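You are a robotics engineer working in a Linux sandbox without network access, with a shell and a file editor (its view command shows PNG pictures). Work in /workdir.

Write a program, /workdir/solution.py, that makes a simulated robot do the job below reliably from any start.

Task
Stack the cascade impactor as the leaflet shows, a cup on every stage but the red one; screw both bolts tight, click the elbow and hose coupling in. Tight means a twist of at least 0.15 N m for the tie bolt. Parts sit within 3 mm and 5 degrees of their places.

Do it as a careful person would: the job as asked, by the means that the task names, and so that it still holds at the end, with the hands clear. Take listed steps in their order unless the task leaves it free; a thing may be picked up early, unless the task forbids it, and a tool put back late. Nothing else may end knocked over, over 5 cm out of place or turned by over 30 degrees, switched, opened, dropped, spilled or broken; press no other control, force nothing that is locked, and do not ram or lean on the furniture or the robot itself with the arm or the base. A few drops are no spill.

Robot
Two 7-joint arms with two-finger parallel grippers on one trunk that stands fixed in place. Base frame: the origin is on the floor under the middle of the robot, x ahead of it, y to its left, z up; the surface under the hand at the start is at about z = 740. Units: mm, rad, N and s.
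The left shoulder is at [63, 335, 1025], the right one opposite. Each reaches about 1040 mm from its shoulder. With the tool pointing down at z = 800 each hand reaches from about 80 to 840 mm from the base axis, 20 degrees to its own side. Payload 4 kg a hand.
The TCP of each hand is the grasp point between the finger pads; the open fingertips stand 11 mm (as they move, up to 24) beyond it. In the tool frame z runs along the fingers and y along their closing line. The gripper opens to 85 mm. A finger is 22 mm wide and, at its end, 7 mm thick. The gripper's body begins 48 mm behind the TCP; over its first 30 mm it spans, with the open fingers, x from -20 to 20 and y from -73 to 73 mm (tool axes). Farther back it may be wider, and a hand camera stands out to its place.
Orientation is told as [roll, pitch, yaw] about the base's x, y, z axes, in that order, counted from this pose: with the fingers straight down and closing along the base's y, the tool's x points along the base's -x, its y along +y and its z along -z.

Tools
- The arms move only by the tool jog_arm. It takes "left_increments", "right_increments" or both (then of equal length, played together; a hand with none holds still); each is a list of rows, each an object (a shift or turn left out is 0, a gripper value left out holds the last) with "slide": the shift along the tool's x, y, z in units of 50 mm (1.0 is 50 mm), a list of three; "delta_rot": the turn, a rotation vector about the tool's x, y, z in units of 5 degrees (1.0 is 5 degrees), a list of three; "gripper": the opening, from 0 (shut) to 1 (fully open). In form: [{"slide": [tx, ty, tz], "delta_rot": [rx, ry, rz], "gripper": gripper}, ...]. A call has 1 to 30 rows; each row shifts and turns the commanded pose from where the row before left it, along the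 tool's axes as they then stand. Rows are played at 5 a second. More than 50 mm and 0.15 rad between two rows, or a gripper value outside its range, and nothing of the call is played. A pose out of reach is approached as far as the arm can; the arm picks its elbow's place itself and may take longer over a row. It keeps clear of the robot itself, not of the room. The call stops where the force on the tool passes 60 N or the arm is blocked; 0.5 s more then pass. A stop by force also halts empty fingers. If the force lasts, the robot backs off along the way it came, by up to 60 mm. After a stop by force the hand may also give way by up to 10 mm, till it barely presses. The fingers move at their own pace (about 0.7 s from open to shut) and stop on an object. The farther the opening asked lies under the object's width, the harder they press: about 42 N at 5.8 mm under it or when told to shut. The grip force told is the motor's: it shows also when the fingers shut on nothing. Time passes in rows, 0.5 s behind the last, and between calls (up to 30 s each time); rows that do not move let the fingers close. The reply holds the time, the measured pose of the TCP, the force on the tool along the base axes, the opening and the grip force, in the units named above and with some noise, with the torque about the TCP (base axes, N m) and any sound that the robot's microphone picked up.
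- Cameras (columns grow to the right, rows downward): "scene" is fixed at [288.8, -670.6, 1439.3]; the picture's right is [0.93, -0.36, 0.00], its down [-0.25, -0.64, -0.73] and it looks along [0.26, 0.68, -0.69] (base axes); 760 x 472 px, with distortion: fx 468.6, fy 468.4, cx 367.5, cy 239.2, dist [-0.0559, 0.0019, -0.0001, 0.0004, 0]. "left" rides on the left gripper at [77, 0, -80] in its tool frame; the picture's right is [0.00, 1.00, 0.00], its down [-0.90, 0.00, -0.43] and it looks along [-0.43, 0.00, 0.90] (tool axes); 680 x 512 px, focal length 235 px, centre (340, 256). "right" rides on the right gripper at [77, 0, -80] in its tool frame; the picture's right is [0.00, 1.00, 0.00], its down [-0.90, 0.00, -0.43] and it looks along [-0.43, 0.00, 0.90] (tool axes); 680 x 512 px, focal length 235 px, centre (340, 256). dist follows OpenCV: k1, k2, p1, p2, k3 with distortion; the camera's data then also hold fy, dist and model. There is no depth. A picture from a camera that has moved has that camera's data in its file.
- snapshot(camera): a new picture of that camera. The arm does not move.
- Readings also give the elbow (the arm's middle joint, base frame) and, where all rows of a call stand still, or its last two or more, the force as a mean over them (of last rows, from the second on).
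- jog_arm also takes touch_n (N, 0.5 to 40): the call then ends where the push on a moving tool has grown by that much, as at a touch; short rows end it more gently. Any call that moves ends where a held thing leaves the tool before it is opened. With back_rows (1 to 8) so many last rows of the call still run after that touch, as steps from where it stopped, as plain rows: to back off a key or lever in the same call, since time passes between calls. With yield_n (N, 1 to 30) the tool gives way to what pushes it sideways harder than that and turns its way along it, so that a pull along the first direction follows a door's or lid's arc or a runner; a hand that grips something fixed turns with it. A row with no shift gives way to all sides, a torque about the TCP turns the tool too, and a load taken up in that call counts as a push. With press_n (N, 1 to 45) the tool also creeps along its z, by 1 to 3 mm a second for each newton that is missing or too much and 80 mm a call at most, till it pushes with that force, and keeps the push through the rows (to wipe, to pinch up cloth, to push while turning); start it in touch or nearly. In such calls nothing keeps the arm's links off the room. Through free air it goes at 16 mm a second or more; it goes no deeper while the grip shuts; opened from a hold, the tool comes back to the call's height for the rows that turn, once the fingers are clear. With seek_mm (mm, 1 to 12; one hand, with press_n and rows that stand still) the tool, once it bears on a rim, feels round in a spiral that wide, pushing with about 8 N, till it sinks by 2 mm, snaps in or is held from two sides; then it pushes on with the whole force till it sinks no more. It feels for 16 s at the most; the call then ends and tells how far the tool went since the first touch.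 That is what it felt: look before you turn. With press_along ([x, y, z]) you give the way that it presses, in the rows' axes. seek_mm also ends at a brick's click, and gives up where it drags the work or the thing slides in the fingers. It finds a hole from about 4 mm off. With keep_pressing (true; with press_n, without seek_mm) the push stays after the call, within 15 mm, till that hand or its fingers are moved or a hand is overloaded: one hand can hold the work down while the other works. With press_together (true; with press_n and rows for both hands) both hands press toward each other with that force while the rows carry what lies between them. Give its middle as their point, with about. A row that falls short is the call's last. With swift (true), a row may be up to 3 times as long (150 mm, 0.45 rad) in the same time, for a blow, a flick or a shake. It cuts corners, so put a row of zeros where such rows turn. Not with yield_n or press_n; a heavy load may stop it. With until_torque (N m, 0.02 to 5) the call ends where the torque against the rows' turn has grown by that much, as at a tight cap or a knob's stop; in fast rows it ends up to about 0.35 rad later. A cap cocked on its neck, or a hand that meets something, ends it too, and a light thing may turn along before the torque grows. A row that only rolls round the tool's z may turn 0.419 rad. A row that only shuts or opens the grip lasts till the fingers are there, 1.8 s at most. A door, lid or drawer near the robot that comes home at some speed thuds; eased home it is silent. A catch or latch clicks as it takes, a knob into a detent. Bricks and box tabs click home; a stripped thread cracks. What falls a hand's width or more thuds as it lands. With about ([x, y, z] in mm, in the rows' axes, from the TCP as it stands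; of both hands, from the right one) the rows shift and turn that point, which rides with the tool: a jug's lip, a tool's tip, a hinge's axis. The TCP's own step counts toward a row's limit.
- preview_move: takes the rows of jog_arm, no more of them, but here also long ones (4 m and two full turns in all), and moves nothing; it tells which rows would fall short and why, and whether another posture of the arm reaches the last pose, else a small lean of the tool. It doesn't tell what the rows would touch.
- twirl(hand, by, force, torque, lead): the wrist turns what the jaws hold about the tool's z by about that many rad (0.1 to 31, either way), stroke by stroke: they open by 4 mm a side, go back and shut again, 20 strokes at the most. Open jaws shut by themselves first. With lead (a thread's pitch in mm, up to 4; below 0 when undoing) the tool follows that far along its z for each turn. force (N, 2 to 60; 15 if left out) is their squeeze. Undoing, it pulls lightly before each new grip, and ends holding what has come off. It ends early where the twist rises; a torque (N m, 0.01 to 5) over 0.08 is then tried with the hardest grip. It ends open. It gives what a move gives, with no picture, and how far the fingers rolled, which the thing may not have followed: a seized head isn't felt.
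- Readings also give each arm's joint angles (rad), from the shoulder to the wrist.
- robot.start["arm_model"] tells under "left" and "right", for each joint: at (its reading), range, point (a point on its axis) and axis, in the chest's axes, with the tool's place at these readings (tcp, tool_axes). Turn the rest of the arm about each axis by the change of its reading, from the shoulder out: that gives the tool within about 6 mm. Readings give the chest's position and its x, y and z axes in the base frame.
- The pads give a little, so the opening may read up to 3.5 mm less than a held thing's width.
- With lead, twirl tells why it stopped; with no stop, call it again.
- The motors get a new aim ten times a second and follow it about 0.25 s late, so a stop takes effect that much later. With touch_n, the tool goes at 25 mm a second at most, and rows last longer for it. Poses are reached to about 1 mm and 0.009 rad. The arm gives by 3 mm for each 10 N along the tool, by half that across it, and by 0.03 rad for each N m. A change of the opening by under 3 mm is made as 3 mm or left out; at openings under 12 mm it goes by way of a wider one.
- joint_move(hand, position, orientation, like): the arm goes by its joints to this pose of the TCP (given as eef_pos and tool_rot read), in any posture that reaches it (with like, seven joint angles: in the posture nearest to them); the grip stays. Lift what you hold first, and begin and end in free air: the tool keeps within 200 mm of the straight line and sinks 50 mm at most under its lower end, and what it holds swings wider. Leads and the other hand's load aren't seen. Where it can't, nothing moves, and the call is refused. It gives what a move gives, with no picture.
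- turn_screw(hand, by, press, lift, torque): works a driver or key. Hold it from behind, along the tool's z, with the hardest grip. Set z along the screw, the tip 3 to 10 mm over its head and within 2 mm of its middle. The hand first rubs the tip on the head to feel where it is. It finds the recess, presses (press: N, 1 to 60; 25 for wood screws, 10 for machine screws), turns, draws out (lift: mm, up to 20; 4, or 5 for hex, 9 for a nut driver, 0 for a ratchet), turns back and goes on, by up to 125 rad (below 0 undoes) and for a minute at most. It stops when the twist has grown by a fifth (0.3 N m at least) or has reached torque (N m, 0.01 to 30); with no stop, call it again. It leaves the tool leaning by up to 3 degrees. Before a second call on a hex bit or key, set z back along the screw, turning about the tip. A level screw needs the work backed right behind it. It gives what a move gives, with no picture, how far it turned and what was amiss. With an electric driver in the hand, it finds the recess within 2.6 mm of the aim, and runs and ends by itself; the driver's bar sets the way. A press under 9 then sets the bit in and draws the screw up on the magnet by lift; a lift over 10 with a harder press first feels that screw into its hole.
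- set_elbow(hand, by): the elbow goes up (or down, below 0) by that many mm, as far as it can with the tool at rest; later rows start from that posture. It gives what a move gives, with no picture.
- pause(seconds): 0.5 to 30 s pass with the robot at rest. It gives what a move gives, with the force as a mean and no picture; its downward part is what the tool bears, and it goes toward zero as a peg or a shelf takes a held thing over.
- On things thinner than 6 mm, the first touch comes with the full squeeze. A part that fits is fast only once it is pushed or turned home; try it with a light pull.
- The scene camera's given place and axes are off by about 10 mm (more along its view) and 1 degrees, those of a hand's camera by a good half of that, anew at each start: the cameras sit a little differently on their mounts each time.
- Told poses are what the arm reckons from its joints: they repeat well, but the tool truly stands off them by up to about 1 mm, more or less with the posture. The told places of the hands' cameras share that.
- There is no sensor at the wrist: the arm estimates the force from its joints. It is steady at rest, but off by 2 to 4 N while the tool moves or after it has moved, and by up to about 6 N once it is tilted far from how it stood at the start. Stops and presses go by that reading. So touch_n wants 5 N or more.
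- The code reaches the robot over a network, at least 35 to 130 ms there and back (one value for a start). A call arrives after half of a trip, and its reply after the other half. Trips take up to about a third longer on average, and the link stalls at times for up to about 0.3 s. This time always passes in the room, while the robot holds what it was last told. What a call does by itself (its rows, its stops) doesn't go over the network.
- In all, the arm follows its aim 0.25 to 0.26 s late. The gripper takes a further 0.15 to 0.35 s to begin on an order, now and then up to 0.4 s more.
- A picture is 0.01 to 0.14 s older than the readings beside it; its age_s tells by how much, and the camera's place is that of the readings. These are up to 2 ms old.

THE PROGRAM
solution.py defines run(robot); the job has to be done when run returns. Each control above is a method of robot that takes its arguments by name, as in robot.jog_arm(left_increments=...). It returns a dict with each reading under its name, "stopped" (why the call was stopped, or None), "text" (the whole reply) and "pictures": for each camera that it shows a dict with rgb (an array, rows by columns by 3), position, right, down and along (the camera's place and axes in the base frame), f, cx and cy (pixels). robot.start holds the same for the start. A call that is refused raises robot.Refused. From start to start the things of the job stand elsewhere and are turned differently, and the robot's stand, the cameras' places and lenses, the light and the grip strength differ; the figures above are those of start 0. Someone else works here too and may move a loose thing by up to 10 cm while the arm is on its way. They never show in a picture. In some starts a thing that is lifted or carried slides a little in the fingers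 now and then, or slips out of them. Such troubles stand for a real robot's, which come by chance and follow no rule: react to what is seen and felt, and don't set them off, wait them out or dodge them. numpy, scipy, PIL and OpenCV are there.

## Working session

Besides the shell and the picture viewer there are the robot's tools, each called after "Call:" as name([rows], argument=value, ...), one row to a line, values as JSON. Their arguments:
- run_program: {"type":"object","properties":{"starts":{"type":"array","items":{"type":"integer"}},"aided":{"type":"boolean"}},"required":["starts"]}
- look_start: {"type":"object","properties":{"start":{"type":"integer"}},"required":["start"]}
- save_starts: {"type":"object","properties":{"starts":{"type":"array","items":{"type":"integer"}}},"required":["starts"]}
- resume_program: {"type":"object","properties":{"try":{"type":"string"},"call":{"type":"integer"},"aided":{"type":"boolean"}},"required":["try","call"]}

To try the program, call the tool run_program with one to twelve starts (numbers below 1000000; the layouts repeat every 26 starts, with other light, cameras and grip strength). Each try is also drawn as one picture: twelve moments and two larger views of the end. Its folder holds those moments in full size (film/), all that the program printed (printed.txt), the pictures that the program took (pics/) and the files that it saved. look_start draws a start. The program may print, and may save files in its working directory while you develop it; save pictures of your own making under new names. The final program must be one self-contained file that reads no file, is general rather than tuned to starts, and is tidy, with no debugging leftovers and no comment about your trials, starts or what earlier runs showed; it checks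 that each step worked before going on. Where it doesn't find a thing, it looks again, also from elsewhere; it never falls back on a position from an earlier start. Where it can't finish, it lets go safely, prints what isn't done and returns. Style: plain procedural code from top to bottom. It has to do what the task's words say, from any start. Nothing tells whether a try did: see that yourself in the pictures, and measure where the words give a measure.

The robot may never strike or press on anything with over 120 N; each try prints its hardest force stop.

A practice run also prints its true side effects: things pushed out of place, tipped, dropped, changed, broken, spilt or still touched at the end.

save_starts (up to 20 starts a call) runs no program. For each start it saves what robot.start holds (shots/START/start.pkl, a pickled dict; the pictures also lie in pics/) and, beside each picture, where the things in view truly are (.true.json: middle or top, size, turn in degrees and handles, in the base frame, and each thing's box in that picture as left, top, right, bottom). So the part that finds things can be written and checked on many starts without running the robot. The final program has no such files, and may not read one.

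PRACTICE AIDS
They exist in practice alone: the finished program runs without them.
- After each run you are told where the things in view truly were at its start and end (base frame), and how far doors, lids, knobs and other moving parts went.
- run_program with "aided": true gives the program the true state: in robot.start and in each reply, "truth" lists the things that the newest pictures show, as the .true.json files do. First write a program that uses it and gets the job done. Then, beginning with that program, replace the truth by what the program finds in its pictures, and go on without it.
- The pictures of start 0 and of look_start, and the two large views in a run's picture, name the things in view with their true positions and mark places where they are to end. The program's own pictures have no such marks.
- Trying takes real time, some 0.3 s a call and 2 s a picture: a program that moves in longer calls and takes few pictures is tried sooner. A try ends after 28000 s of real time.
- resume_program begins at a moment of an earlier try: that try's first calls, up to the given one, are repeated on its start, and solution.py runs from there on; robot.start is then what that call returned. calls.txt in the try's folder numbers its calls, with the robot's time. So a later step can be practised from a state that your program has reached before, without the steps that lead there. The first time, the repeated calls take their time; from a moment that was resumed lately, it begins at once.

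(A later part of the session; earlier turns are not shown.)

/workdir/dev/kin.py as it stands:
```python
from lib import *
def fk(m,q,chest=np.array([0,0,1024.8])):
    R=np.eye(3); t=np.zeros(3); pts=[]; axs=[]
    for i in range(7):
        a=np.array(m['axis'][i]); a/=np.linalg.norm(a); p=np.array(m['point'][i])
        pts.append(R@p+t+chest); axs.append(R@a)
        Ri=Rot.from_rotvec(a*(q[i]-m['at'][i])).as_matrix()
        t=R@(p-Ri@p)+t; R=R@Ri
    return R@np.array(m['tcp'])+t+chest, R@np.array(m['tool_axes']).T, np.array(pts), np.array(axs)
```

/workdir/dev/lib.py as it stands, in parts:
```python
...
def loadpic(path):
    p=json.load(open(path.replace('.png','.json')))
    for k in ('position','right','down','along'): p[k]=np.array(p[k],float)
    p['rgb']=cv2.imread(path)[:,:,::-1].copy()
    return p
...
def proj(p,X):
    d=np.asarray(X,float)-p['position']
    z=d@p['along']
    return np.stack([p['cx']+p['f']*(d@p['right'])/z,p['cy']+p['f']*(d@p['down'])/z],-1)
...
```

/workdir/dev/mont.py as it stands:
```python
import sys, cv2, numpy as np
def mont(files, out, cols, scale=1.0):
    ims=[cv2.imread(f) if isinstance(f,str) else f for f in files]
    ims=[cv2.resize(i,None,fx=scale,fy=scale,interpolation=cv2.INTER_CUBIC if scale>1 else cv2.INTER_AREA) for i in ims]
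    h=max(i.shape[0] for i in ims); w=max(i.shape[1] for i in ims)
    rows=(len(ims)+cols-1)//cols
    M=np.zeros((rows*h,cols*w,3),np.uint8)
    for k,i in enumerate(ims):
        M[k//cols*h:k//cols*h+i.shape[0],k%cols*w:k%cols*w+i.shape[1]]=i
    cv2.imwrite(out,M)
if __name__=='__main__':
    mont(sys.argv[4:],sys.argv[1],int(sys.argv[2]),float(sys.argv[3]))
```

View /workdir/view/a.png

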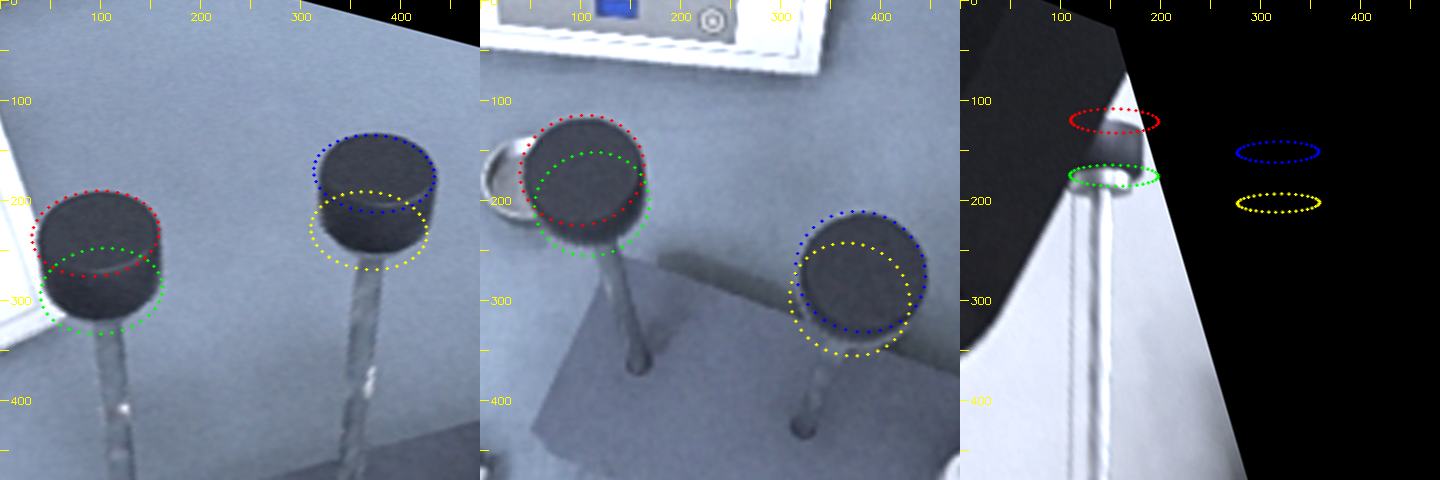

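```bash
cd /workdir
cat > dev/head.py <<'E'
import numpy as np, cv2, time
from scipy.spatial.transform import Rotation as Rot
np.set_printoptions(suppress=True,legacy='1.25')
R0=np.diag([-1.,1,-1])
d=np.radians
def rpy2R(rpy): return Rot.from_euler('xyz',rpy).as_matrix()@R0
def R2rpy(R): return Rot.from_matrix(R@R0.T).as_euler('xyz')
def att(head,tilt): return Rot.from_euler('ZY',[d(head),-d(tilt)]).as_matrix()@np.diag([1.,-1,-1])
def ext(g): return 11+np.sqrt(57.5**2-(g/2-5.5)**2)-44
S={}; CMD={}
def init(robot):
    S['robot']=robot; S['r']=robot.start
    if 'left_eef_pos' not in S['r']: S['r']=robot.pause(seconds=0.5)
    for h in ('left','right'): CMD[h]=pose(h)
def pose(h):
    return np.array(S['r'][h+'_eef_pos'],float), rpy2R(S['r'][h+'_tool_rot'])
def rows_to(p,R,p1,R1,step=40.,astep=0.13,grip=None):
    rv=Rot.from_matrix(R.T@R1).as_rotvec()
    n=int(max(1,np.ceil(np.linalg.norm(p1-p)/step),np.ceil(np.linalg.norm(rv)/astep)))
    rows=[]
    for i in range(n):
        Ri=R@Rot.from_rotvec(rv*i/n).as_matrix()
        row={'slide':(Ri.T@(p1-p)/n/50).tolist(),'delta_rot':(rv/n/np.radians(5)).tolist()}
        if grip is not None: row['gripper']=min(1,grip/85)
        rows.append(row)
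    return rows
def show(h,tag=''):
    r=S['r']
    print(tag,'t',r['clock'],h[0],r[h+'_eef_pos'],'F',r[h+'_wrist_force'],'M',r[h+'_moment'],'gap',r[h+'_finger_gap'],r[h+'_grip_force'],'q',np.round(r[h+'_joint angles'],2).tolist(),extra() or '')
def extra():
    return [l for l in S['r']['text'].split('\n') if not l.startswith(('left_','right_','clock','chest','left joints','right joints'))]
def jog(h,rows,**kw):
    for i in range(0,len(rows),30):
        S['r']=S['robot'].jog_arm(**{h+'_increments':rows[i:i+30]},**kw)
        if S['r']['stopped']: break
def goto(h,p1,R1=None,step=40.,grip=None,tag='goto',**kw):
    p,R=CMD[h]; p1=np.array(p1,float)
    if R1 is None: R1=R
    jog(h,rows_to(p,R,p1,R1,step,grip=grip),**kw)
    p,R=pose(h)
    CMD[h]=(p,R) if S['r']['stopped'] or 'out of reach' in S['r']['text'] else (p1,R1)
    if tag: show(h,f'{tag} err {np.round(p-p1,1)} {np.round(Rot.from_matrix(R@R1.T).as_rotvec()*1000,0)}')
    return p-p1
def rel(h,v,**kw): return goto(h,CMD[h][0]+v,**kw)
CAM=np.array([77.,0,-80])
def camto(h,c,R):
    return goto(h,np.array(c,float)-R@CAM,R)
def snap(c):
    r=S['robot'].snapshot(camera=c); return r['pictures'][c]
def pause(h,t=0.5):
    S['r']=S['robot'].pause(seconds=t); show(h,'pause')
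def grip(h,mm):
    jog(h,[{'gripper':min(1,mm/85)}]); show(h,f'grip {mm}')
def elbow(h,by):
    S['r']=S['robot'].set_elbow(hand=h,by=by); show(h,f'elbow {S["r"][h+"_elbow"]}')
def turn_out(h):
    q=S['r'][h+'_joint angles'][6]
    a=-q if h=='left' else q
    n=int(abs(a)/0.4)+1
    jog(h,[{'delta_rot':[0,0,a/n/d(5)]}]*n); show(h,'turn')
    CMD[h]=(CMD[h][0],CMD[h][1]@Rot.from_rotvec([0,0,a]).as_matrix())
E
cat dev/head.py > solution.py; cat >> solution.py <<'E'
def run(robot):
    init(robot)
    turn_out('left'); turn_out('right')
    goto('left',(450,330,1000),att(0,0)); elbow('left',200)
    h='right'
    goto(h,(520,-50,900),att(0,0)); elbow(h,200)
    # side view of the right hand
    S['r']=robot.joint_move(hand='left',position=[480,250,1000],orientation=R2rpy(att(-90,70)).tolist(),like=[1.0,0.3,0,2.0,1.0,-1.0,0]); CMD['left']=pose('left'); show('left','jm')
    snap('left'); grip(h,45); snap('left')
    goto(h,(520,-50,900),att(90,0)); snap('left'); grip(h,85); snap('left')
    goto('left',(450,330,1000),att(0,0)); elbow('left',200)
    goto(h,(600,-20,860),att(20,10))
    rng=np.random.default_rng(0)
    for name,amp,step in (('1.5mm',1.5,40),('4mm',4,40),('20 fast',20,40),('20 slow',20,4)):
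        E=[]
        for k in range(10):
            v=rng.normal(size=3); v*=amp/np.linalg.norm(v)
            e=rel(h,v,step=step,tag=None); p,R=pose(h)
            E.append(np.r_[e,Rot.from_matrix(R@CMD[h][1].T).as_rotvec()*1000])
        print(name); print(np.round(E,1)); print('sd',np.std(E,0).round(2))
E
```

```text
(no output)
```

Call:
run_program(starts=[0], aided=true)

```text
start 0: the program ran to its end; ended at 81 s after 57 calls; force stops 0; side effects: none; picture: runs/007_start0/film.png
truly, at the start (base frame, mm): black filter stage middle [802.0, 222.0, 753.0], turned -153.0 degrees; collection cup middle [471.0, -368.0, 746.0], turned -164.0 degrees; purple jet stage middle [684.0, 184.0, 753.0], turned -98.0 degrees; collection cup middle [802.0, -50.0, 746.0], turned 172.0 degrees; blue jet stage middle [632.0, 387.0, 753.0], turned 108.0 degrees; collection cup middle [555.0, -257.0, 746.0], turned 165.0 degrees; green jet stage middle [539.0, 198.0, 753.0], turned 76.0 degrees; collection cup middle [612.0, -385.0, 746.0], turned 117.0 degrees; yellow jet stage middle [525.0, 305.0, 753.0], turned 61.0 degrees; collection cup middle [521.0, -127.0, 746.0], turned -109.0 degrees; orange jet stage middle [546.0, 450.0, 753.0], turned -78.0 degrees; collection cup middle [464.0, -51.0, 746.0], turned -79.0 degrees; red jet stage middle [498.0, 75.0, 753.0], turned -58.0 degrees; inlet cone middle [777.0, 61.0, 769.0], turned 101.0 degrees; tie bolt middle [720.0, -111.0, 838.0], turned -105.0 degrees; tie bolt middle [704.0, -168.0, 838.0], turned -105.0 degrees
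truly, at the end (base frame, mm): black filter stage middle [802.0, 222.0, 753.0], turned -153.0 degrees; collection cup middle [471.0, -368.0, 746.0], turned -164.0 degrees; purple jet stage middle [684.0, 184.0, 753.0], turned -98.0 degrees; collection cup middle [802.0, -50.0, 746.0], turned 172.0 degrees; blue jet stage middle [632.0, 387.0, 753.0], turned 108.0 degrees; collection cup middle [555.0, -257.0, 746.0], turned 165.0 degrees; green jet stage middle [539.0, 198.0, 753.0], turned 76.0 degrees; collection cup middle [612.0, -385.0, 746.0], turned 117.0 degrees; yellow jet stage middle [525.0, 305.0, 753.0], turned 61.0 degrees; collection cup middle [521.0, -127.0, 746.0], turned -109.0 degrees; orange jet stage middle [546.0, 450.0, 753.0], turned -78.0 degrees; collection cup middle [464.0, -51.0, 746.0], turned -79.0 degrees; red jet stage middle [498.0, 75.0, 753.0], turned -58.0 degrees; inlet cone middle [777.0, 61.0, 769.0], turned 101.0 degrees; tie bolt middle [720.0, -111.0, 838.0], turned -105.0 degrees; tie bolt middle [704.0, -168.0, 838.0], turned -105.0 degrees
 -49.9, 899.5] F [-3.3, 1.0, -0.9] M [-0.07, -0.57, 0.01] gap 45.2 0.1 q [0.61, 0.66, 0.11, 1.39, -0.07, 1.09, -0.49] 
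goto err [ 0.1 -0.1 -0.7] [ 0. -4.  2.] t 28.9 r [520.1, -50.1, 899.3] F [-3.0, -0.6, -0.9] M [0.29, -0.47, 0.23] gap 45.2 0.0 q [0.38, 0.69, -0.3, 1.38, 0.22, 1.1, 0.86] 
grip 85 t 30.4 r [520.0, -50.0, 899.1] F [-3.1, -0.7, -1.0] M [0.3, -0.49, 0.22] gap 85.3 0.1 q [0.38, 0.69, -0.3, 1.38, 0.22, 1.1, 0.86] 
goto err [-0.5  0.4  0.8] [ 4. -7.  4.] t 34.2 l [449.5, 330.4, 1000.8] F [-0.6, -1.3, -1.7] M [0.13, -0.14, -0.07] gap 85.3 0.2 q [0.94, 0.48, 1.38, 1.77, 2.65, -1.3, -2.59] 
elbow [163.0, 274.9, 1428.9] t 36.4 l [449.8, 329.9, 1000.2] F [0.2, -1.6, -0.6] M [0.2, -0.41, -0.04] gap 85.3 0.1 q [0.56, 0.27, 0.71, 1.76, 2.95, -1.18, -2.93] ['left hand out of reach, approached as far as the arm can: row 1']
goto err [-0.1  1.1 -0.3] [-2.  1. -2.] t 39.0 r [599.9, -18.9, 859.7] F [-0.5, 0.8, -0.9] M [-0.11, -0.32, 0.12] gap 85.3 0.1 q [0.56, 0.79, 0.04, 1.31, 0.0, 0.88, -0.19] 
1.5mm
[[ 0.3  0.3 -0.2 -3.5 -1.8  0.8]
 [-0.1  0.4 -0.2 -4.2  0.1 -0.2]
 [ 0.1  0.5 -0.8 -4.2  0.1 -0.2]
 [-0.3  0.2 -0.6 -4.2  0.1  0.8]
 [ 0.   0.8 -0.1 -4.2  0.1  0.8]
 [-0.1  0.5 -0.5 -3.5 -1.8  0.8]
 [-0.2  0.4 -0.2 -4.2  0.1  0.8]
 [ 0.   0.4 -0.5 -4.2  0.1 -0.2]
 [-0.3 -0.1  0.2 -4.2  0.1 -0.2]
 [-0.1  0.  -0.2 -3.5 -1.8  0.8]]
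sd [0.17 0.25 0.26 0.31 0.86 0.49]
4mm
[[-0.3 -0.2 -0.2 -4.2  0.1  0.8]
 [-0.2 -0.  -0.5 -4.2  0.1 -0.2]
 [-0.6  0.5  0.1 -3.5 -1.8  0.8]
 [-0.   0.2 -0.5 -4.2  0.1 -0.2]
 [-0.4  0.3 -0.6 -4.2  0.1  0.8]
 [-0.1  0.3 -0.2 -3.5 -1.8  0.8]
 [-0.3  0.2  0.1 -4.2  0.1 -0.2]
 [ 0.2  0.8  0.3 -3.5 -1.8  0.8]
 [-0.2  0.1 -0.3 -3.5 -1.8  0.8]
 [-0.7  0.  -0.5 -4.2  0.1 -0.2]]
sd [0.25 0.25 0.3  0.34 0.92 0.49]
20 fast
[[-0.1  0.1 -0.5 -4.2  0.1 -0.2]
 [-0.3  0.8  0.  -3.5 -1.8  0.8]
 [-0.2  0.7 -0.4 -4.9  2.  -1.2]
 [-0.3 -0.4 -0.4 -3.  -0.5  0. ]
 [-0.2 -0.2 -0.4 -2.4  0.8  0.2]
 [-0.8  0.9 -1.  -3.  -0.5  1. ]
 [-0.1  0.1 -0.3 -5.2 -0.2 -0.3]
 [-0.   0.2  0.5 -3.  -0.5  1. ]
 [ 0.5 -0.5  0.4 -3.  -0.5  0. ]
 [-0.5  0.2 -0.3 -3.1  2.6  1.2]]
sd [0.32 0.45 0.42 0.89 1.25 0.71]
20 slow
[[ 0.2  0.7 -0.3 -4.2  0.1  0.8]
 [-0.7  0.9 -0.1 -3.  -0.5  1. ]
 [-0.6  0.5 -0.4 -3.3  0.4 -1. ]
 [-1.2  1.2 -0.6 -3.  -0.5  1. ]
 [-1.1  1.2 -0.  -3.  -0.5 -1. ]
 [-1.4  1.3 -0.8 -3.  -0.5  1. ]
 [-0.7  0.6 -0.5 -3.  -0.5  1. ]
 [-1.   0.9  0.3 -3.  -0.5 -1. ]
 [-1.   0.5  0.  -2.  -0.2 -0.8]
 [-0.6  0.7 -0.4 -3.3  0.4 -1. ]]
sd [0.42 0.28 0.32 0.51 0.38 0.97]
```

```bash
cd /workdir; head -12 runs/007_start0/printed.txt | cut -c1-220; ls runs/007_start0/pics/*left.png; python3 - <<'E'
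import sys,glob; sys.path.insert(0,'dev')
from geo import *
from kin import *
F=sorted(glob.glob('runs/007_start0/pics/*left.png'))[1:]
ims=[]
for k,f in enumerate(F):
    p=loadpic(f)
    # plane through tool axis, facing the camera: y=-50
    xs=np.arange(520+130,520-130,-0.6); zs=np.arange(900+270,900-40,-0.6)
    X,Z=np.meshgrid(xs,zs); uv=proj(p,np.stack([X,np.full_like(X,-50),Z],-1)).astype(np.float32)
    im=cv2.remap(p['rgb'][:,:,::-1],uv[...,0],uv[...,1],cv2.INTER_CUBIC); im=(255*(im/255.)**0.6).astype(np.uint8)
    for z in range(0,270,50): cv2.line(im,(0,int((270-z)/.6)),(500,int((270-z)/.6)),(0,255,255),1)
    for x in range(-100,101,50): cv2.line(im,(int((130-x)/.6),0),(int((130-x)/.6),600),(0,255,255),1)
    ims.append(im)
mont(ims,'view/a.png',4)
E
```

```text
turn t 2.8 l [527.7, 339.3, 1009.5] F [-2.1, -1.8, -1.7] M [0.29, -0.4, 0.08] gap 85.3 0.1 q [-0.7, 0.75, -1.33, 1.44, 0.73, 1.5, -0.96] 
turn t 5.5 r [456.2, -59.8, 1022.7] F [-2.7, 1.5, -2.7] M [-0.22, -0.44, 0.04] gap 85.3 0.1 q [1.13, 0.52, 0.88, 1.4, -0.4, 1.41, 0.44] 
goto err [-0.2  1.  -0.2] [ 0. -2.  0.] t 6.8 l [449.8, 331.0, 999.8] F [-0.4, -0.4, -1.2] M [0.25, -0.15, -0.09] gap 85.3 0.0 q [-0.88, 0.71, -1.52, 1.71, 0.72, 1.44, -0.74] 
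elbow [162.0, 357.0, 1432.0] t 10.0 l [450.0, 329.9, 1000.1] F [-1.8, -1.5, -0.8] M [0.14, -0.64, 0.01] gap 85.3 0.1 q [-0.21, 0.26, -0.26, 1.73, 0.07, 1.17, -0.07] ['left hand out of reach, approached as far as the arm 
goto err [ 0.3 -0.3 -0.8] [ 0. -3.  1.] t 11.9 r [520.3, -50.3, 899.2] F [-1.9, -0.3, -0.6] M [0.0, -0.38, 0.08] gap 85.3 0.0 q [1.04, 0.81, 0.94, 1.41, -0.66, 1.25, -0.04] 
elbow [276.9, -185.9, 1356.1] t 14.4 r [520.2, -50.1, 899.6] F [-2.0, 2.1, -1.6] M [-0.22, -0.42, 0.0] gap 85.3 0.1 q [0.61, 0.66, 0.1, 1.39, -0.07, 1.09, -0.49] ['right hand out of reach, approached as far as the arm ca
jm t 24.1 l [480.2, 250.2, 1000.3] F [-2.1, -1.5, -1.6] M [-0.2, -0.37, 0.23] gap 85.3 0.1 q [-0.06, 0.77, 0.64, 1.77, 1.96, -1.92, -0.43] 
grip 45 t 25.6 r [520.1, -49.9, 899.5] F [-3.3, 1.0, -0.9] M [-0.07, -0.57, 0.01] gap 45.2 0.1 q [0.61, 0.66, 0.11, 1.39, -0.07, 1.09, -0.49] 
goto err [ 0.1 -0.1 -0.7] [ 0. -4.  2.] t 28.9 r [520.1, -50.1, 899.3] F [-3.0, -0.6, -0.9] M [0.29, -0.47, 0.23] gap 45.2 0.0 q [0.38, 0.69, -0.3, 1.38, 0.22, 1.1, 0.86] 
grip 85 t 30.4 r [520.0, -50.0, 899.1] F [-3.1, -0.7, -1.0] M [0.3, -0.49, 0.22] gap 85.3 0.1 q [0.38, 0.69, -0.3, 1.38, 0.22, 1.1, 0.86] 
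goto err [-0.5  0.4  0.8] [ 4. -7.  4.] t 34.2 l [449.5, 330.4, 1000.8] F [-0.6, -1.3, -1.7] M [0.13, -0.14, -0.07] gap 85.3 0.2 q [0.94, 0.48, 1.38, 1.77, 2.65, -1.3, -2.59] 
elbow [163.0, 274.9, 1428.9] t 36.4 l [449.8, 329.9, 1000.2] F [0.2, -1.6, -0.6] M [0.2, -0.41, -0.04] gap 85.3 0.1 q [0.56, 0.27, 0.71, 1.76, 2.95, -1.18, -2.93] ['left hand out of reach, approached as far as the arm ca
runs/007_start0/pics/000_left.png
runs/007_start0/pics/011_left.png
runs/007_start0/pics/013_left.png
runs/007_start0/pics/015_left.png
runs/007_start0/pics/018_left.png
```

View /workdir/view/a.png

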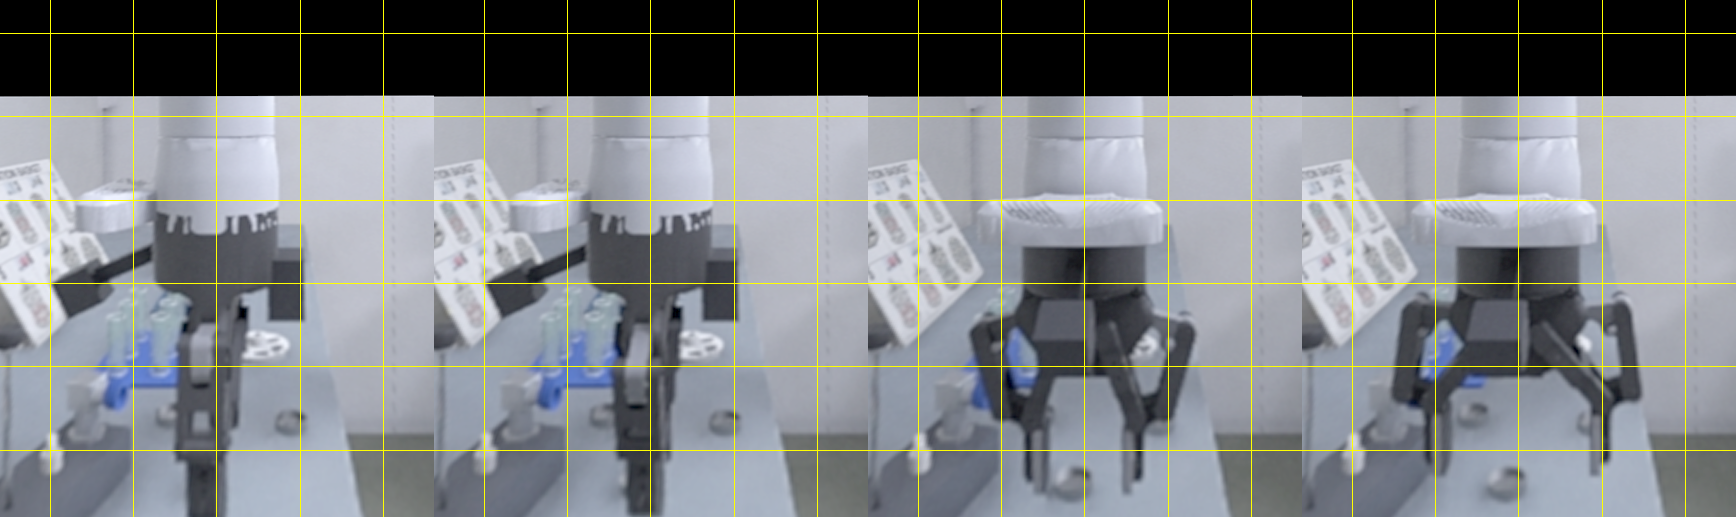

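```bash
cd /workdir
cat >> dev/head.py <<'E'
def tcp_for(xy,ztip,w,R,back=0.):
    """TCP so that the lowest finger corner is at ztip"""
    x,z=R[:,0],R[:,2]; f=np.array([x[0],x[1],0]); f/=np.linalg.norm(f)
    tip=np.array([xy[0],xy[1],ztip+11*abs(x[2])])+back*f
    return tip-ext(w)*z
def fine(h,p,R=None,**kw):
    e=goto(h,p,R,**kw)
    if np.linalg.norm(e)>0.7 and not S['r']['stopped']:
        goto(h,np.array(p)-e,tag='corr')
UP=np.array([0,0,1.])
def pick(h,xy,ztip,w,R,back=0.,sq=6,high=60):
    p=tcp_for(xy,ztip,w,R,back)
    goto(h,p+high*UP,R,grip=w+20); snap(h)
    fine(h,p+10*UP); rel(h,-10*UP,step=10)
    grip(h,w-sq); off=pose(h)[0]-np.r_[xy,740.]
    rel(h,high*UP); snap(h)
    return off
E
cat dev/head.py > solution.py; cat >> solution.py <<'E'
B=np.array([650.6,29,770.5])
def put(h,off,z,R,dxy=(0,0),press=15,w=56,clear=22):
    p=np.r_[B[:2]+dxy,z]+off
    f=R[:,0]*[1,1,0]; f/=np.linalg.norm(f)
    goto(h,p+45*UP-60*f,R); snap(h)
    fine(h,p+clear*UP); snap(h); pause(h)
    rel(h,-(clear+4)*UP,step=2,touch_n=6,tag='touch'); print('   off seat',np.round(pose(h)[0]-p,1)); snap(h)
    if press:
        jog(h,[{}]*10,press_n=press,press_along=(CMD[h][1].T@-UP).tolist()); show(h,'press'); print('   off seat',np.round(pose(h)[0]-p,1))
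        snap(h)
    grip(h,w+12); CMD[h]=pose(h); rel(h,40*UP); rel(h,-30*f); snap(h)
    print([(t['name'],t['centre'],t['tilt']) for t in S['r'].get('truth',[]) if abs(t['centre'][0]-650)<40 and abs(t['centre'][1]-29)<40])
def run(robot):
    init(robot)
    turn_out('left'); turn_out('right')
    goto('left',(450,330,950),att(0,0)); elbow('left',200)
    goto('right',(420,-330,950),att(0,0)); elbow('right',200)
    h='left'; R=att(-10,15)
    off=pick(h,(802,222),744,56,R); put(h,off,770.5,att(-27,15))
    goto(h,(500,300,900),att(0,0))
    h='right'; R=att(20,5)
    off=pick(h,(555,-257),744.5,38,R); put(h,off,770.5+22,att(30,5),press=0,w=38,clear=12)
    goto(h,(450,-250,900),att(0,0))
    h='left'; R=att(-10,5)
    off=pick(h,(684,184),744,56,R); put(h,off,770.5+19,att(-27,5),dxy=(1.5,0))
    goto(h,(500,300,900),att(0,0))
    h='right'; R=att(20,5)
    off=pick(h,(521,-127),744.5,38,R); put(h,off,770.5+41,att(30,5),dxy=(0,1.5),press=0,w=38,clear=12)
    snap('scene')
E
```

```text
(no output)
```

Call:
run_program(starts=[0], aided=true)

```text
start 0: the program ran to its end; ended at 113 s after 94 calls; force stops 0; side effects: none; picture: runs/008_start0/film.png
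truly, at the start (base frame, mm): black filter stage middle [802.0, 222.0, 753.0], turned -153.0 degrees; collection cup middle [471.0, -368.0, 746.0], turned -164.0 degrees; purple jet stage middle [684.0, 184.0, 753.0], turned -98.0 degrees; collection cup middle [802.0, -50.0, 746.0], turned 172.0 degrees; blue jet stage middle [632.0, 387.0, 753.0], turned 108.0 degrees; collection cup middle [555.0, -257.0, 746.0], turned 165.0 degrees; green jet stage middle [539.0, 198.0, 753.0], turned 76.0 degrees; collection cup middle [612.0, -385.0, 746.0], turned 117.0 degrees; yellow jet stage middle [525.0, 305.0, 753.0], turned 61.0 degrees; collection cup middle [521.0, -127.0, 746.0], turned -109.0 degrees; orange jet stage middle [546.0, 450.0, 753.0], turned -78.0 degrees; collection cup middle [464.0, -51.0, 746.0], turned -79.0 degrees; red jet stage middle [498.0, 75.0, 753.0], turned -58.0 degrees; inlet cone middle [777.0, 61.0, 769.0], turned 101.0 degrees; tie bolt middle [720.0, -111.0, 838.0], turned -105.0 degrees; tie bolt middle [704.0, -168.0, 838.0], turned -105.0 degrees
truly, at the end (base frame, mm): black filter stage middle [650.0, 29.0, 783.0], turned -172.0 degrees; collection cup middle [471.0, -368.0, 746.0], turned -164.0 degrees; purple jet stage middle [651.0, 29.0, 802.0], turned -115.0 degrees; collection cup middle [802.0, -50.0, 746.0], turned 172.0 degrees; blue jet stage middle [632.0, 387.0, 753.0], turned 108.0 degrees; green jet stage middle [539.0, 198.0, 753.0], turned 76.0 degrees; collection cup middle [612.0, -385.0, 746.0], turned 117.0 degrees; yellow jet stage middle [525.0, 305.0, 753.0], turned 61.0 degrees; collection cup middle [651.0, 29.0, 815.0], turned -99.0 degrees; orange jet stage middle [546.0, 450.0, 753.0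], turned -78.0 degrees; collection cup middle [464.0, -51.0, 746.0], turned -79.0 degrees; red jet stage middle [498.0, 75.0, 753.0], turned -58.0 degrees; inlet cone middle [777.0, 61.0, 769.0], turned 101.0 degrees; tie bolt middle [720.0, -111.0, 838.0], turned -105.0 degrees; tie bolt middle [704.0, -168.0, 838.0], turned -105.0 degrees; throat elbow middle [664.0, -272.0, 808.0], turned -105.0 degrees
] [ 1. -2. -3.] t 94.1 r [519.1, -128.0, 779.0] F [-1.1, 0.6, -1.6] M [0.15, -0.24, 0.04] gap 58.8 0.0 q [0.69, 0.76, 0.42, 1.76, -0.49, 0.63, 0.35] 
corr err [0.2 0.2 0.7] [ 1. -2. -3.] t 95.0 r [519.4, -127.2, 778.2] F [-1.4, 0.8, -0.4] M [0.1, -0.34, 0.01] gap 58.8 0.2 q [0.69, 0.77, 0.42, 1.76, -0.49, 0.63, 0.35] 
goto err [0.6 0.4 0.8] [ 1. -2. -3.] t 96.5 r [519.8, -127.0, 768.3] F [-2.4, 1.3, -1.6] M [-0.08, -0.49, 0.0] gap 58.8 0.1 q [0.68, 0.78, 0.4, 1.76, -0.5, 0.61, 0.36] 
grip 32 t 98.3 r [519.7, -127.2, 768.3] F [-2.3, 1.4, -1.6] M [-0.08, -0.47, -0.01] gap 37.7 32.2 q [0.68, 0.78, 0.4, 1.76, -0.5, 0.61, 0.36] 
goto err [ 0.1  0.3 -0.5] [ 1. -2. -3.] t 100.0 r [519.3, -127.1, 827.0] F [-2.6, 0.0, -2.1] M [0.13, -0.5, -0.04] gap 37.7 32.5 q [0.72, 0.68, 0.46, 1.73, -0.43, 0.74, 0.3] 
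goto err [ 0.5 -0.8  1. ] [-2. -1. -0.] t 102.5 r [597.8, -0.5, 885.8] F [-1.6, -0.5, -1.0] M [0.16, -0.29, 0.01] gap 37.7 32.1 q [0.76, 0.85, 0.45, 1.12, -0.37, 1.15, 0.2] 
goto err [0.4 0.7 1.2] [-2. -1. -0.] t 104.4 r [649.7, 31.0, 853.0] F [-0.6, -0.2, -2.9] M [0.13, -0.17, -0.02] gap 37.7 32.1 q [0.7, 1.04, 0.43, 0.81, -0.39, 1.26, 0.15] 
corr err [0.1 0.5 1.1] [-2. -1. -0.] t 105.2 r [649.0, 30.1, 851.7] F [-0.9, -0.1, -2.1] M [0.16, -0.11, 0.06] gap 37.7 32.0 q [0.7, 1.04, 0.43, 0.82, -0.39, 1.25, 0.15] 
pause t 106.4 r [649.0, 30.1, 851.8] F [-0.7, -0.2, -2.1] M [0.16, -0.07, 0.07] gap 37.7 32.7 q [0.7, 1.04, 0.43, 0.82, -0.39, 1.25, 0.15] 
touch err [-0.4  0.6  7.6] [-2. -1. -0.] t 108.6 r [648.5, 30.2, 842.2] F [-1.5, 0.6, -0.3] M [0.03, -0.26, 0.21] gap 37.7 32.6 q [0.7, 1.05, 0.43, 0.84, -0.39, 1.23, 0.15] ["stopped in row 8 (right hand): the force on the tool changed by as much as was asked; the commanded pose now lies on the row's line, as far along as the tool got"]
   off seat [-0.8 -0.1  2.4]
grip 50 t 110.0 r [648.5, 30.2, 842.1] F [-1.3, 0.9, -0.8] M [0.01, -0.27, 0.2] gap 50.3 0.0 q [0.7, 1.05, 0.43, 0.84, -0.39, 1.23, 0.15] 
goto err [-0.1 -0.7 -0.3] [0. 0. 0.] t 110.8 r [648.4, 29.5, 881.8] F [-0.7, 0.7, -2.2] M [-0.06, -0.19, 0.13] gap 50.3 0.1 q [0.69, 1.01, 0.43, 0.78, -0.38, 1.32, 0.14] 
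goto err [ 0.2 -0.  -1.3] [0. 0. 0.] t 112.3 r [622.7, 15.2, 880.8] F [-1.4, 3.1, -1.3] M [-0.33, -0.18, 0.15] gap 50.3 0.1 q [0.72, 0.93, 0.42, 0.97, -0.36, 1.22, 0.17] 
[('black filter stage', [650.0, 29.0, 783.0], 0), ('purple jet stage', [651.0, 29.0, 802.0], 0), ('collection cup', [651.0, 30.0, 796.0], 0), ('collection cup', [651.0, 29.0, 815.0], 0)]
```

```bash
cd /workdir; d=$(ls -d runs/* | tail -1); grep -v "^goto\|^corr\|^turn\|^elbow" $d/printed.txt | sed 's/ q \[[^]]*\]//; s/ M \[[^]]*\]//' | cut -c1-260; ls $d/pics | grep png | tr '\n' ' '
```

```text
grip 50 t 22.6 l [797.6, 222.7, 765.3] F [-0.8, -1.2, -1.0] gap 55.1 32.6 
pause t 30.4 l [645.7, 29.4, 818.0] F [-0.4, -0.2, -1.3] gap 55.1 31.9 
touch err [1.4 1.1 6.3] [ 5. -1. -0.] t 33.7 l [646.9, 30.3, 797.8] F [-0.4, 0.8, -0.8] gap 55.1 25.2 ["stopped in row 13 (left hand): the force on the tool changed by as much as was asked; the commanded pose now lies on the row's line, as far along as the too
   off seat [0.7 0.6 2. ]
press t 36.5 l [647.5, 30.2, 797.4] F [-5.5, 5.7, 14.3] gap 55.1 25.2 
   off seat [1.3 0.5 1.6]
grip 68 t 38.4 l [647.2, 30.1, 797.6] F [0.0, -0.7, -1.4] gap 68.3 0.0 
[('black filter stage', [650.0, 29.0, 783.0], 0)]
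grip 32 t 49.8 r [552.9, -257.9, 768.5] F [-1.7, -0.5, 0.4] gap 37.7 35.6 
pause t 56.1 r [648.1, 28.7, 833.7] F [-2.5, 0.4, -0.3] gap 37.7 35.7 
touch err [-0.3 -0.  -0.9] [-5.  2. -3.] t 58.3 r [648.3, 28.7, 818.6] F [-1.3, -1.0, 1.3] gap 37.7 34.9 
   off seat [-0.2  0.6 -2.4]
grip 50 t 59.8 r [647.7, 28.2, 817.1] F [-1.1, 1.6, -0.2] gap 49.6 0.0 
[('black filter stage', [650.0, 29.0, 783.0], 0), ('collection cup', [650.0, 30.0, 796.0], 0)]
grip 50 t 73.0 l [682.2, 183.7, 764.3] F [-0.1, -0.4, -1.7] gap 56.1 36.7 
pause t 79.0 l [650.6, 29.1, 835.2] F [-0.9, 1.0, -2.8] gap 56.1 36.1 
touch err [-1.4 -0.1 -9.1] [-3. 10. -2.] t 82.3 l [649.4, 29.4, 813.6] F [-1.6, 0.6, -2.0] gap 56.1 36.4 ["stopped in row 13 (left hand): the force on the tool changed by as much as was asked; the commanded pose now lies on the row's line, as far along as the 
   off seat [-0.9  0.7 -0.2]
press t 85.0 l [649.5, 29.4, 813.1] F [-9.7, 6.3, 14.4] gap 56.1 36.8 
   off seat [-0.8  0.7 -0.7]
grip 68 t 86.8 l [649.5, 29.4, 812.5] F [-1.3, -0.3, -2.5] gap 68.0 0.0 
[('black filter stage', [650.0, 29.0, 783.0], 0), ('purple jet stage', [651.0, 29.0, 802.0], 0), ('collection cup', [651.0, 30.0, 796.0], 0)]
grip 32 t 98.3 r [519.7, -127.2, 768.3] F [-2.3, 1.4, -1.6] gap 37.7 32.2 
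pause t 106.4 r [649.0, 30.1, 851.8] F [-0.7, -0.2, -2.1] gap 37.7 32.7 
touch err [-0.4  0.6  7.6] [-2. -1. -0.] t 108.6 r [648.5, 30.2, 842.2] F [-1.5, 0.6, -0.3] gap 37.7 32.6 ["stopped in row 8 (right hand): the force on the tool changed by as much as was asked; the commanded pose now lies on the row's line, as far along as the
   off seat [-0.8 -0.1  2.4]
grip 50 t 110.0 r [648.5, 30.2, 842.1] F [-1.3, 0.9, -0.8] gap 50.3 0.0 
[('black filter stage', [650.0, 29.0, 783.0], 0), ('purple jet stage', [651.0, 29.0, 802.0], 0), ('collection cup', [651.0, 30.0, 796.0], 0), ('collection cup', [651.0, 29.0, 815.0], 0)]
000_left.png 000_right.png 000_scene.png 011_left.png 018_left.png 020_left.png 024_left.png 027_left.png 030_left.png 034_left.png 038_right.png 045_right.png 047_right.png 051_right.png 054_right.png 059_right.png 063_left.png 070_left.png 072_left.png 075_left.png 079_left.png 082_left.png 086_left.png 090_right.png 097_right.png 100_right.png 103_right.png 107_right.png 111_right.png 112_scene.png 
```

```bash
cd /workdir; python3 - <<'E'
import sys; sys.path.insert(0,'dev')
from mont import *
d='runs/008_start0/pics/'
mont([cv2.imread(d+f'{n}.png')[140:460,180:500] for n in ('011_left','020_left','024_left','034_left','038_right','047_right','051_right','059_right','072_left','075_left','082_left','111_right')],'view/a.png',4,1.5)
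E
```

```text
(no output)
```

View /workdir/view/a.png

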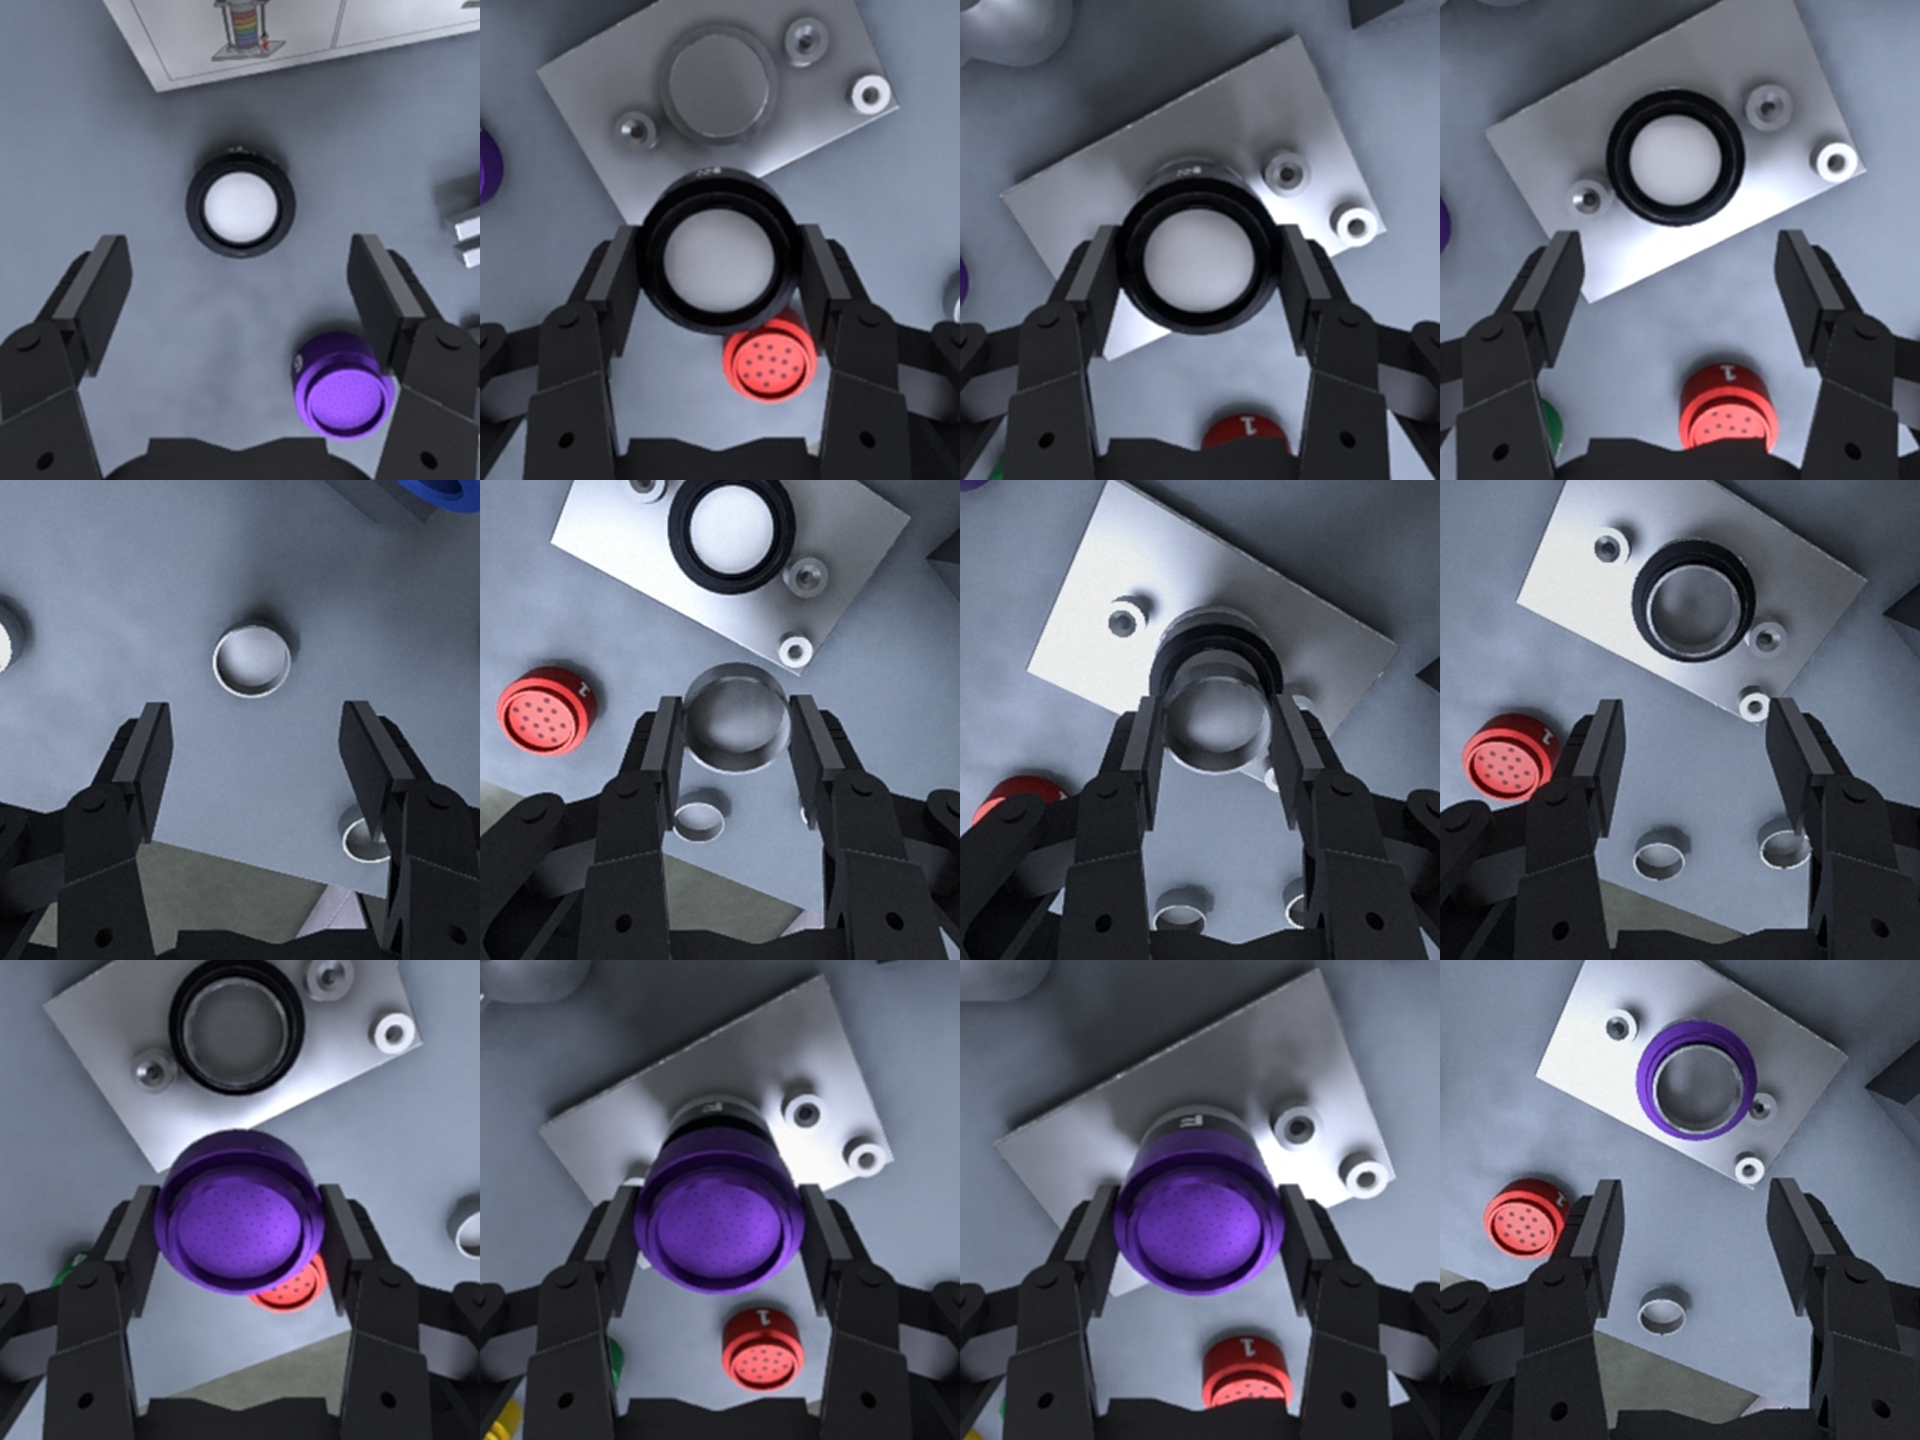

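```bash
cd /workdir
tail -3 runs/008_start0/calls.txt
cat dev/head.py > solution.py; cat >> solution.py <<'E'
B=np.array([650.6,29,770.5])
def put(h,off,z,R,dxy=(0,0),w=56,clear=22,under=3):
    p=np.r_[B[:2]+dxy,z]+off
    f=R[:,0]*[1,1,0]; f/=np.linalg.norm(f)
    goto(h,np.r_[CMD[h][0][:2],max(p[2]+35,CMD[h][0][2])])
    goto(h,p+35*UP-60*f,R); snap(h)
    fine(h,p+clear*UP)
    rel(h,-(clear+under)*UP,step=2,touch_n=6,tag='touch'); print('   off seat',np.round(pose(h)[0]-p,1))
    grip(h,w+12); CMD[h]=pose(h); rel(h,40*UP); rel(h,-30*f); snap(h)
    print([(t['name'][:6],t['centre'],t['tilt'],t['yaw']) for t in S['r'].get('truth',[]) if abs(t['centre'][0]-650)<40 and abs(t['centre'][1]-29)<40][-3:])
def run(robot):
    init(robot)
    goto('right',(450,-250,950),att(0,0))
    st=[(632,387),(539,198),(525,305),(546,450),(498,75)]
    cups=[(464,-51),(471,-368),(612,-385),(802,-50),None]
    for k,(s,c) in enumerate(zip(st,cups)):
        z=770.5+19*(k+2)
        h='left'; off=pick(h,s,744,56,att(-10,10)); put(h,off,z,att(-27,10),dxy=[(0,0),(0,2.5),(0,0),(0,0),(0,0)][k])
        goto(h,(500,300,950),att(0,0)); elbow(h,200)
        if c is None: break
        if c[0]<800:
            h='right'; off=pick(h,c,745,38,att(10,10)); put(h,off,z+19.5,att(30,10),w=38,clear=12,under=0)
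            goto(h,(450,-250,950),att(0,0)); elbow(h,200)
        else:
            h='left'; goto(h,(700,0,950),att(-27,27)); off=pick(h,c,744,38,att(-27,27),back=5); put(h,off,z+19.5,att(-27,27),w=38,clear=12,under=0)
            goto(h,(500,300,950),att(0,0)); elbow(h,200)
    h='left'; goto(h,(700,150,950),att(-20,20))
    off=pick(h,(777.3,60.3),740+45,28,att(-20,20)); put(h,off,770.5+19*7,att(-31,20),w=28,clear=14)
    goto(h,(500,300,1000),att(0,0)); elbow(h,200)
    h='right'; goto(h,(560,-100,1020),att(30,20))
    for c,hd,t in [((650,29,1090),30,25),((620,-40,1080),30,30)]:
        camto(h,c,att(hd,t)); snap(h)
    snap('scene')
E
```

```text
92 112.3 s jog_arm
93 112.4 s snapshot
94 112.5 s snapshot
```

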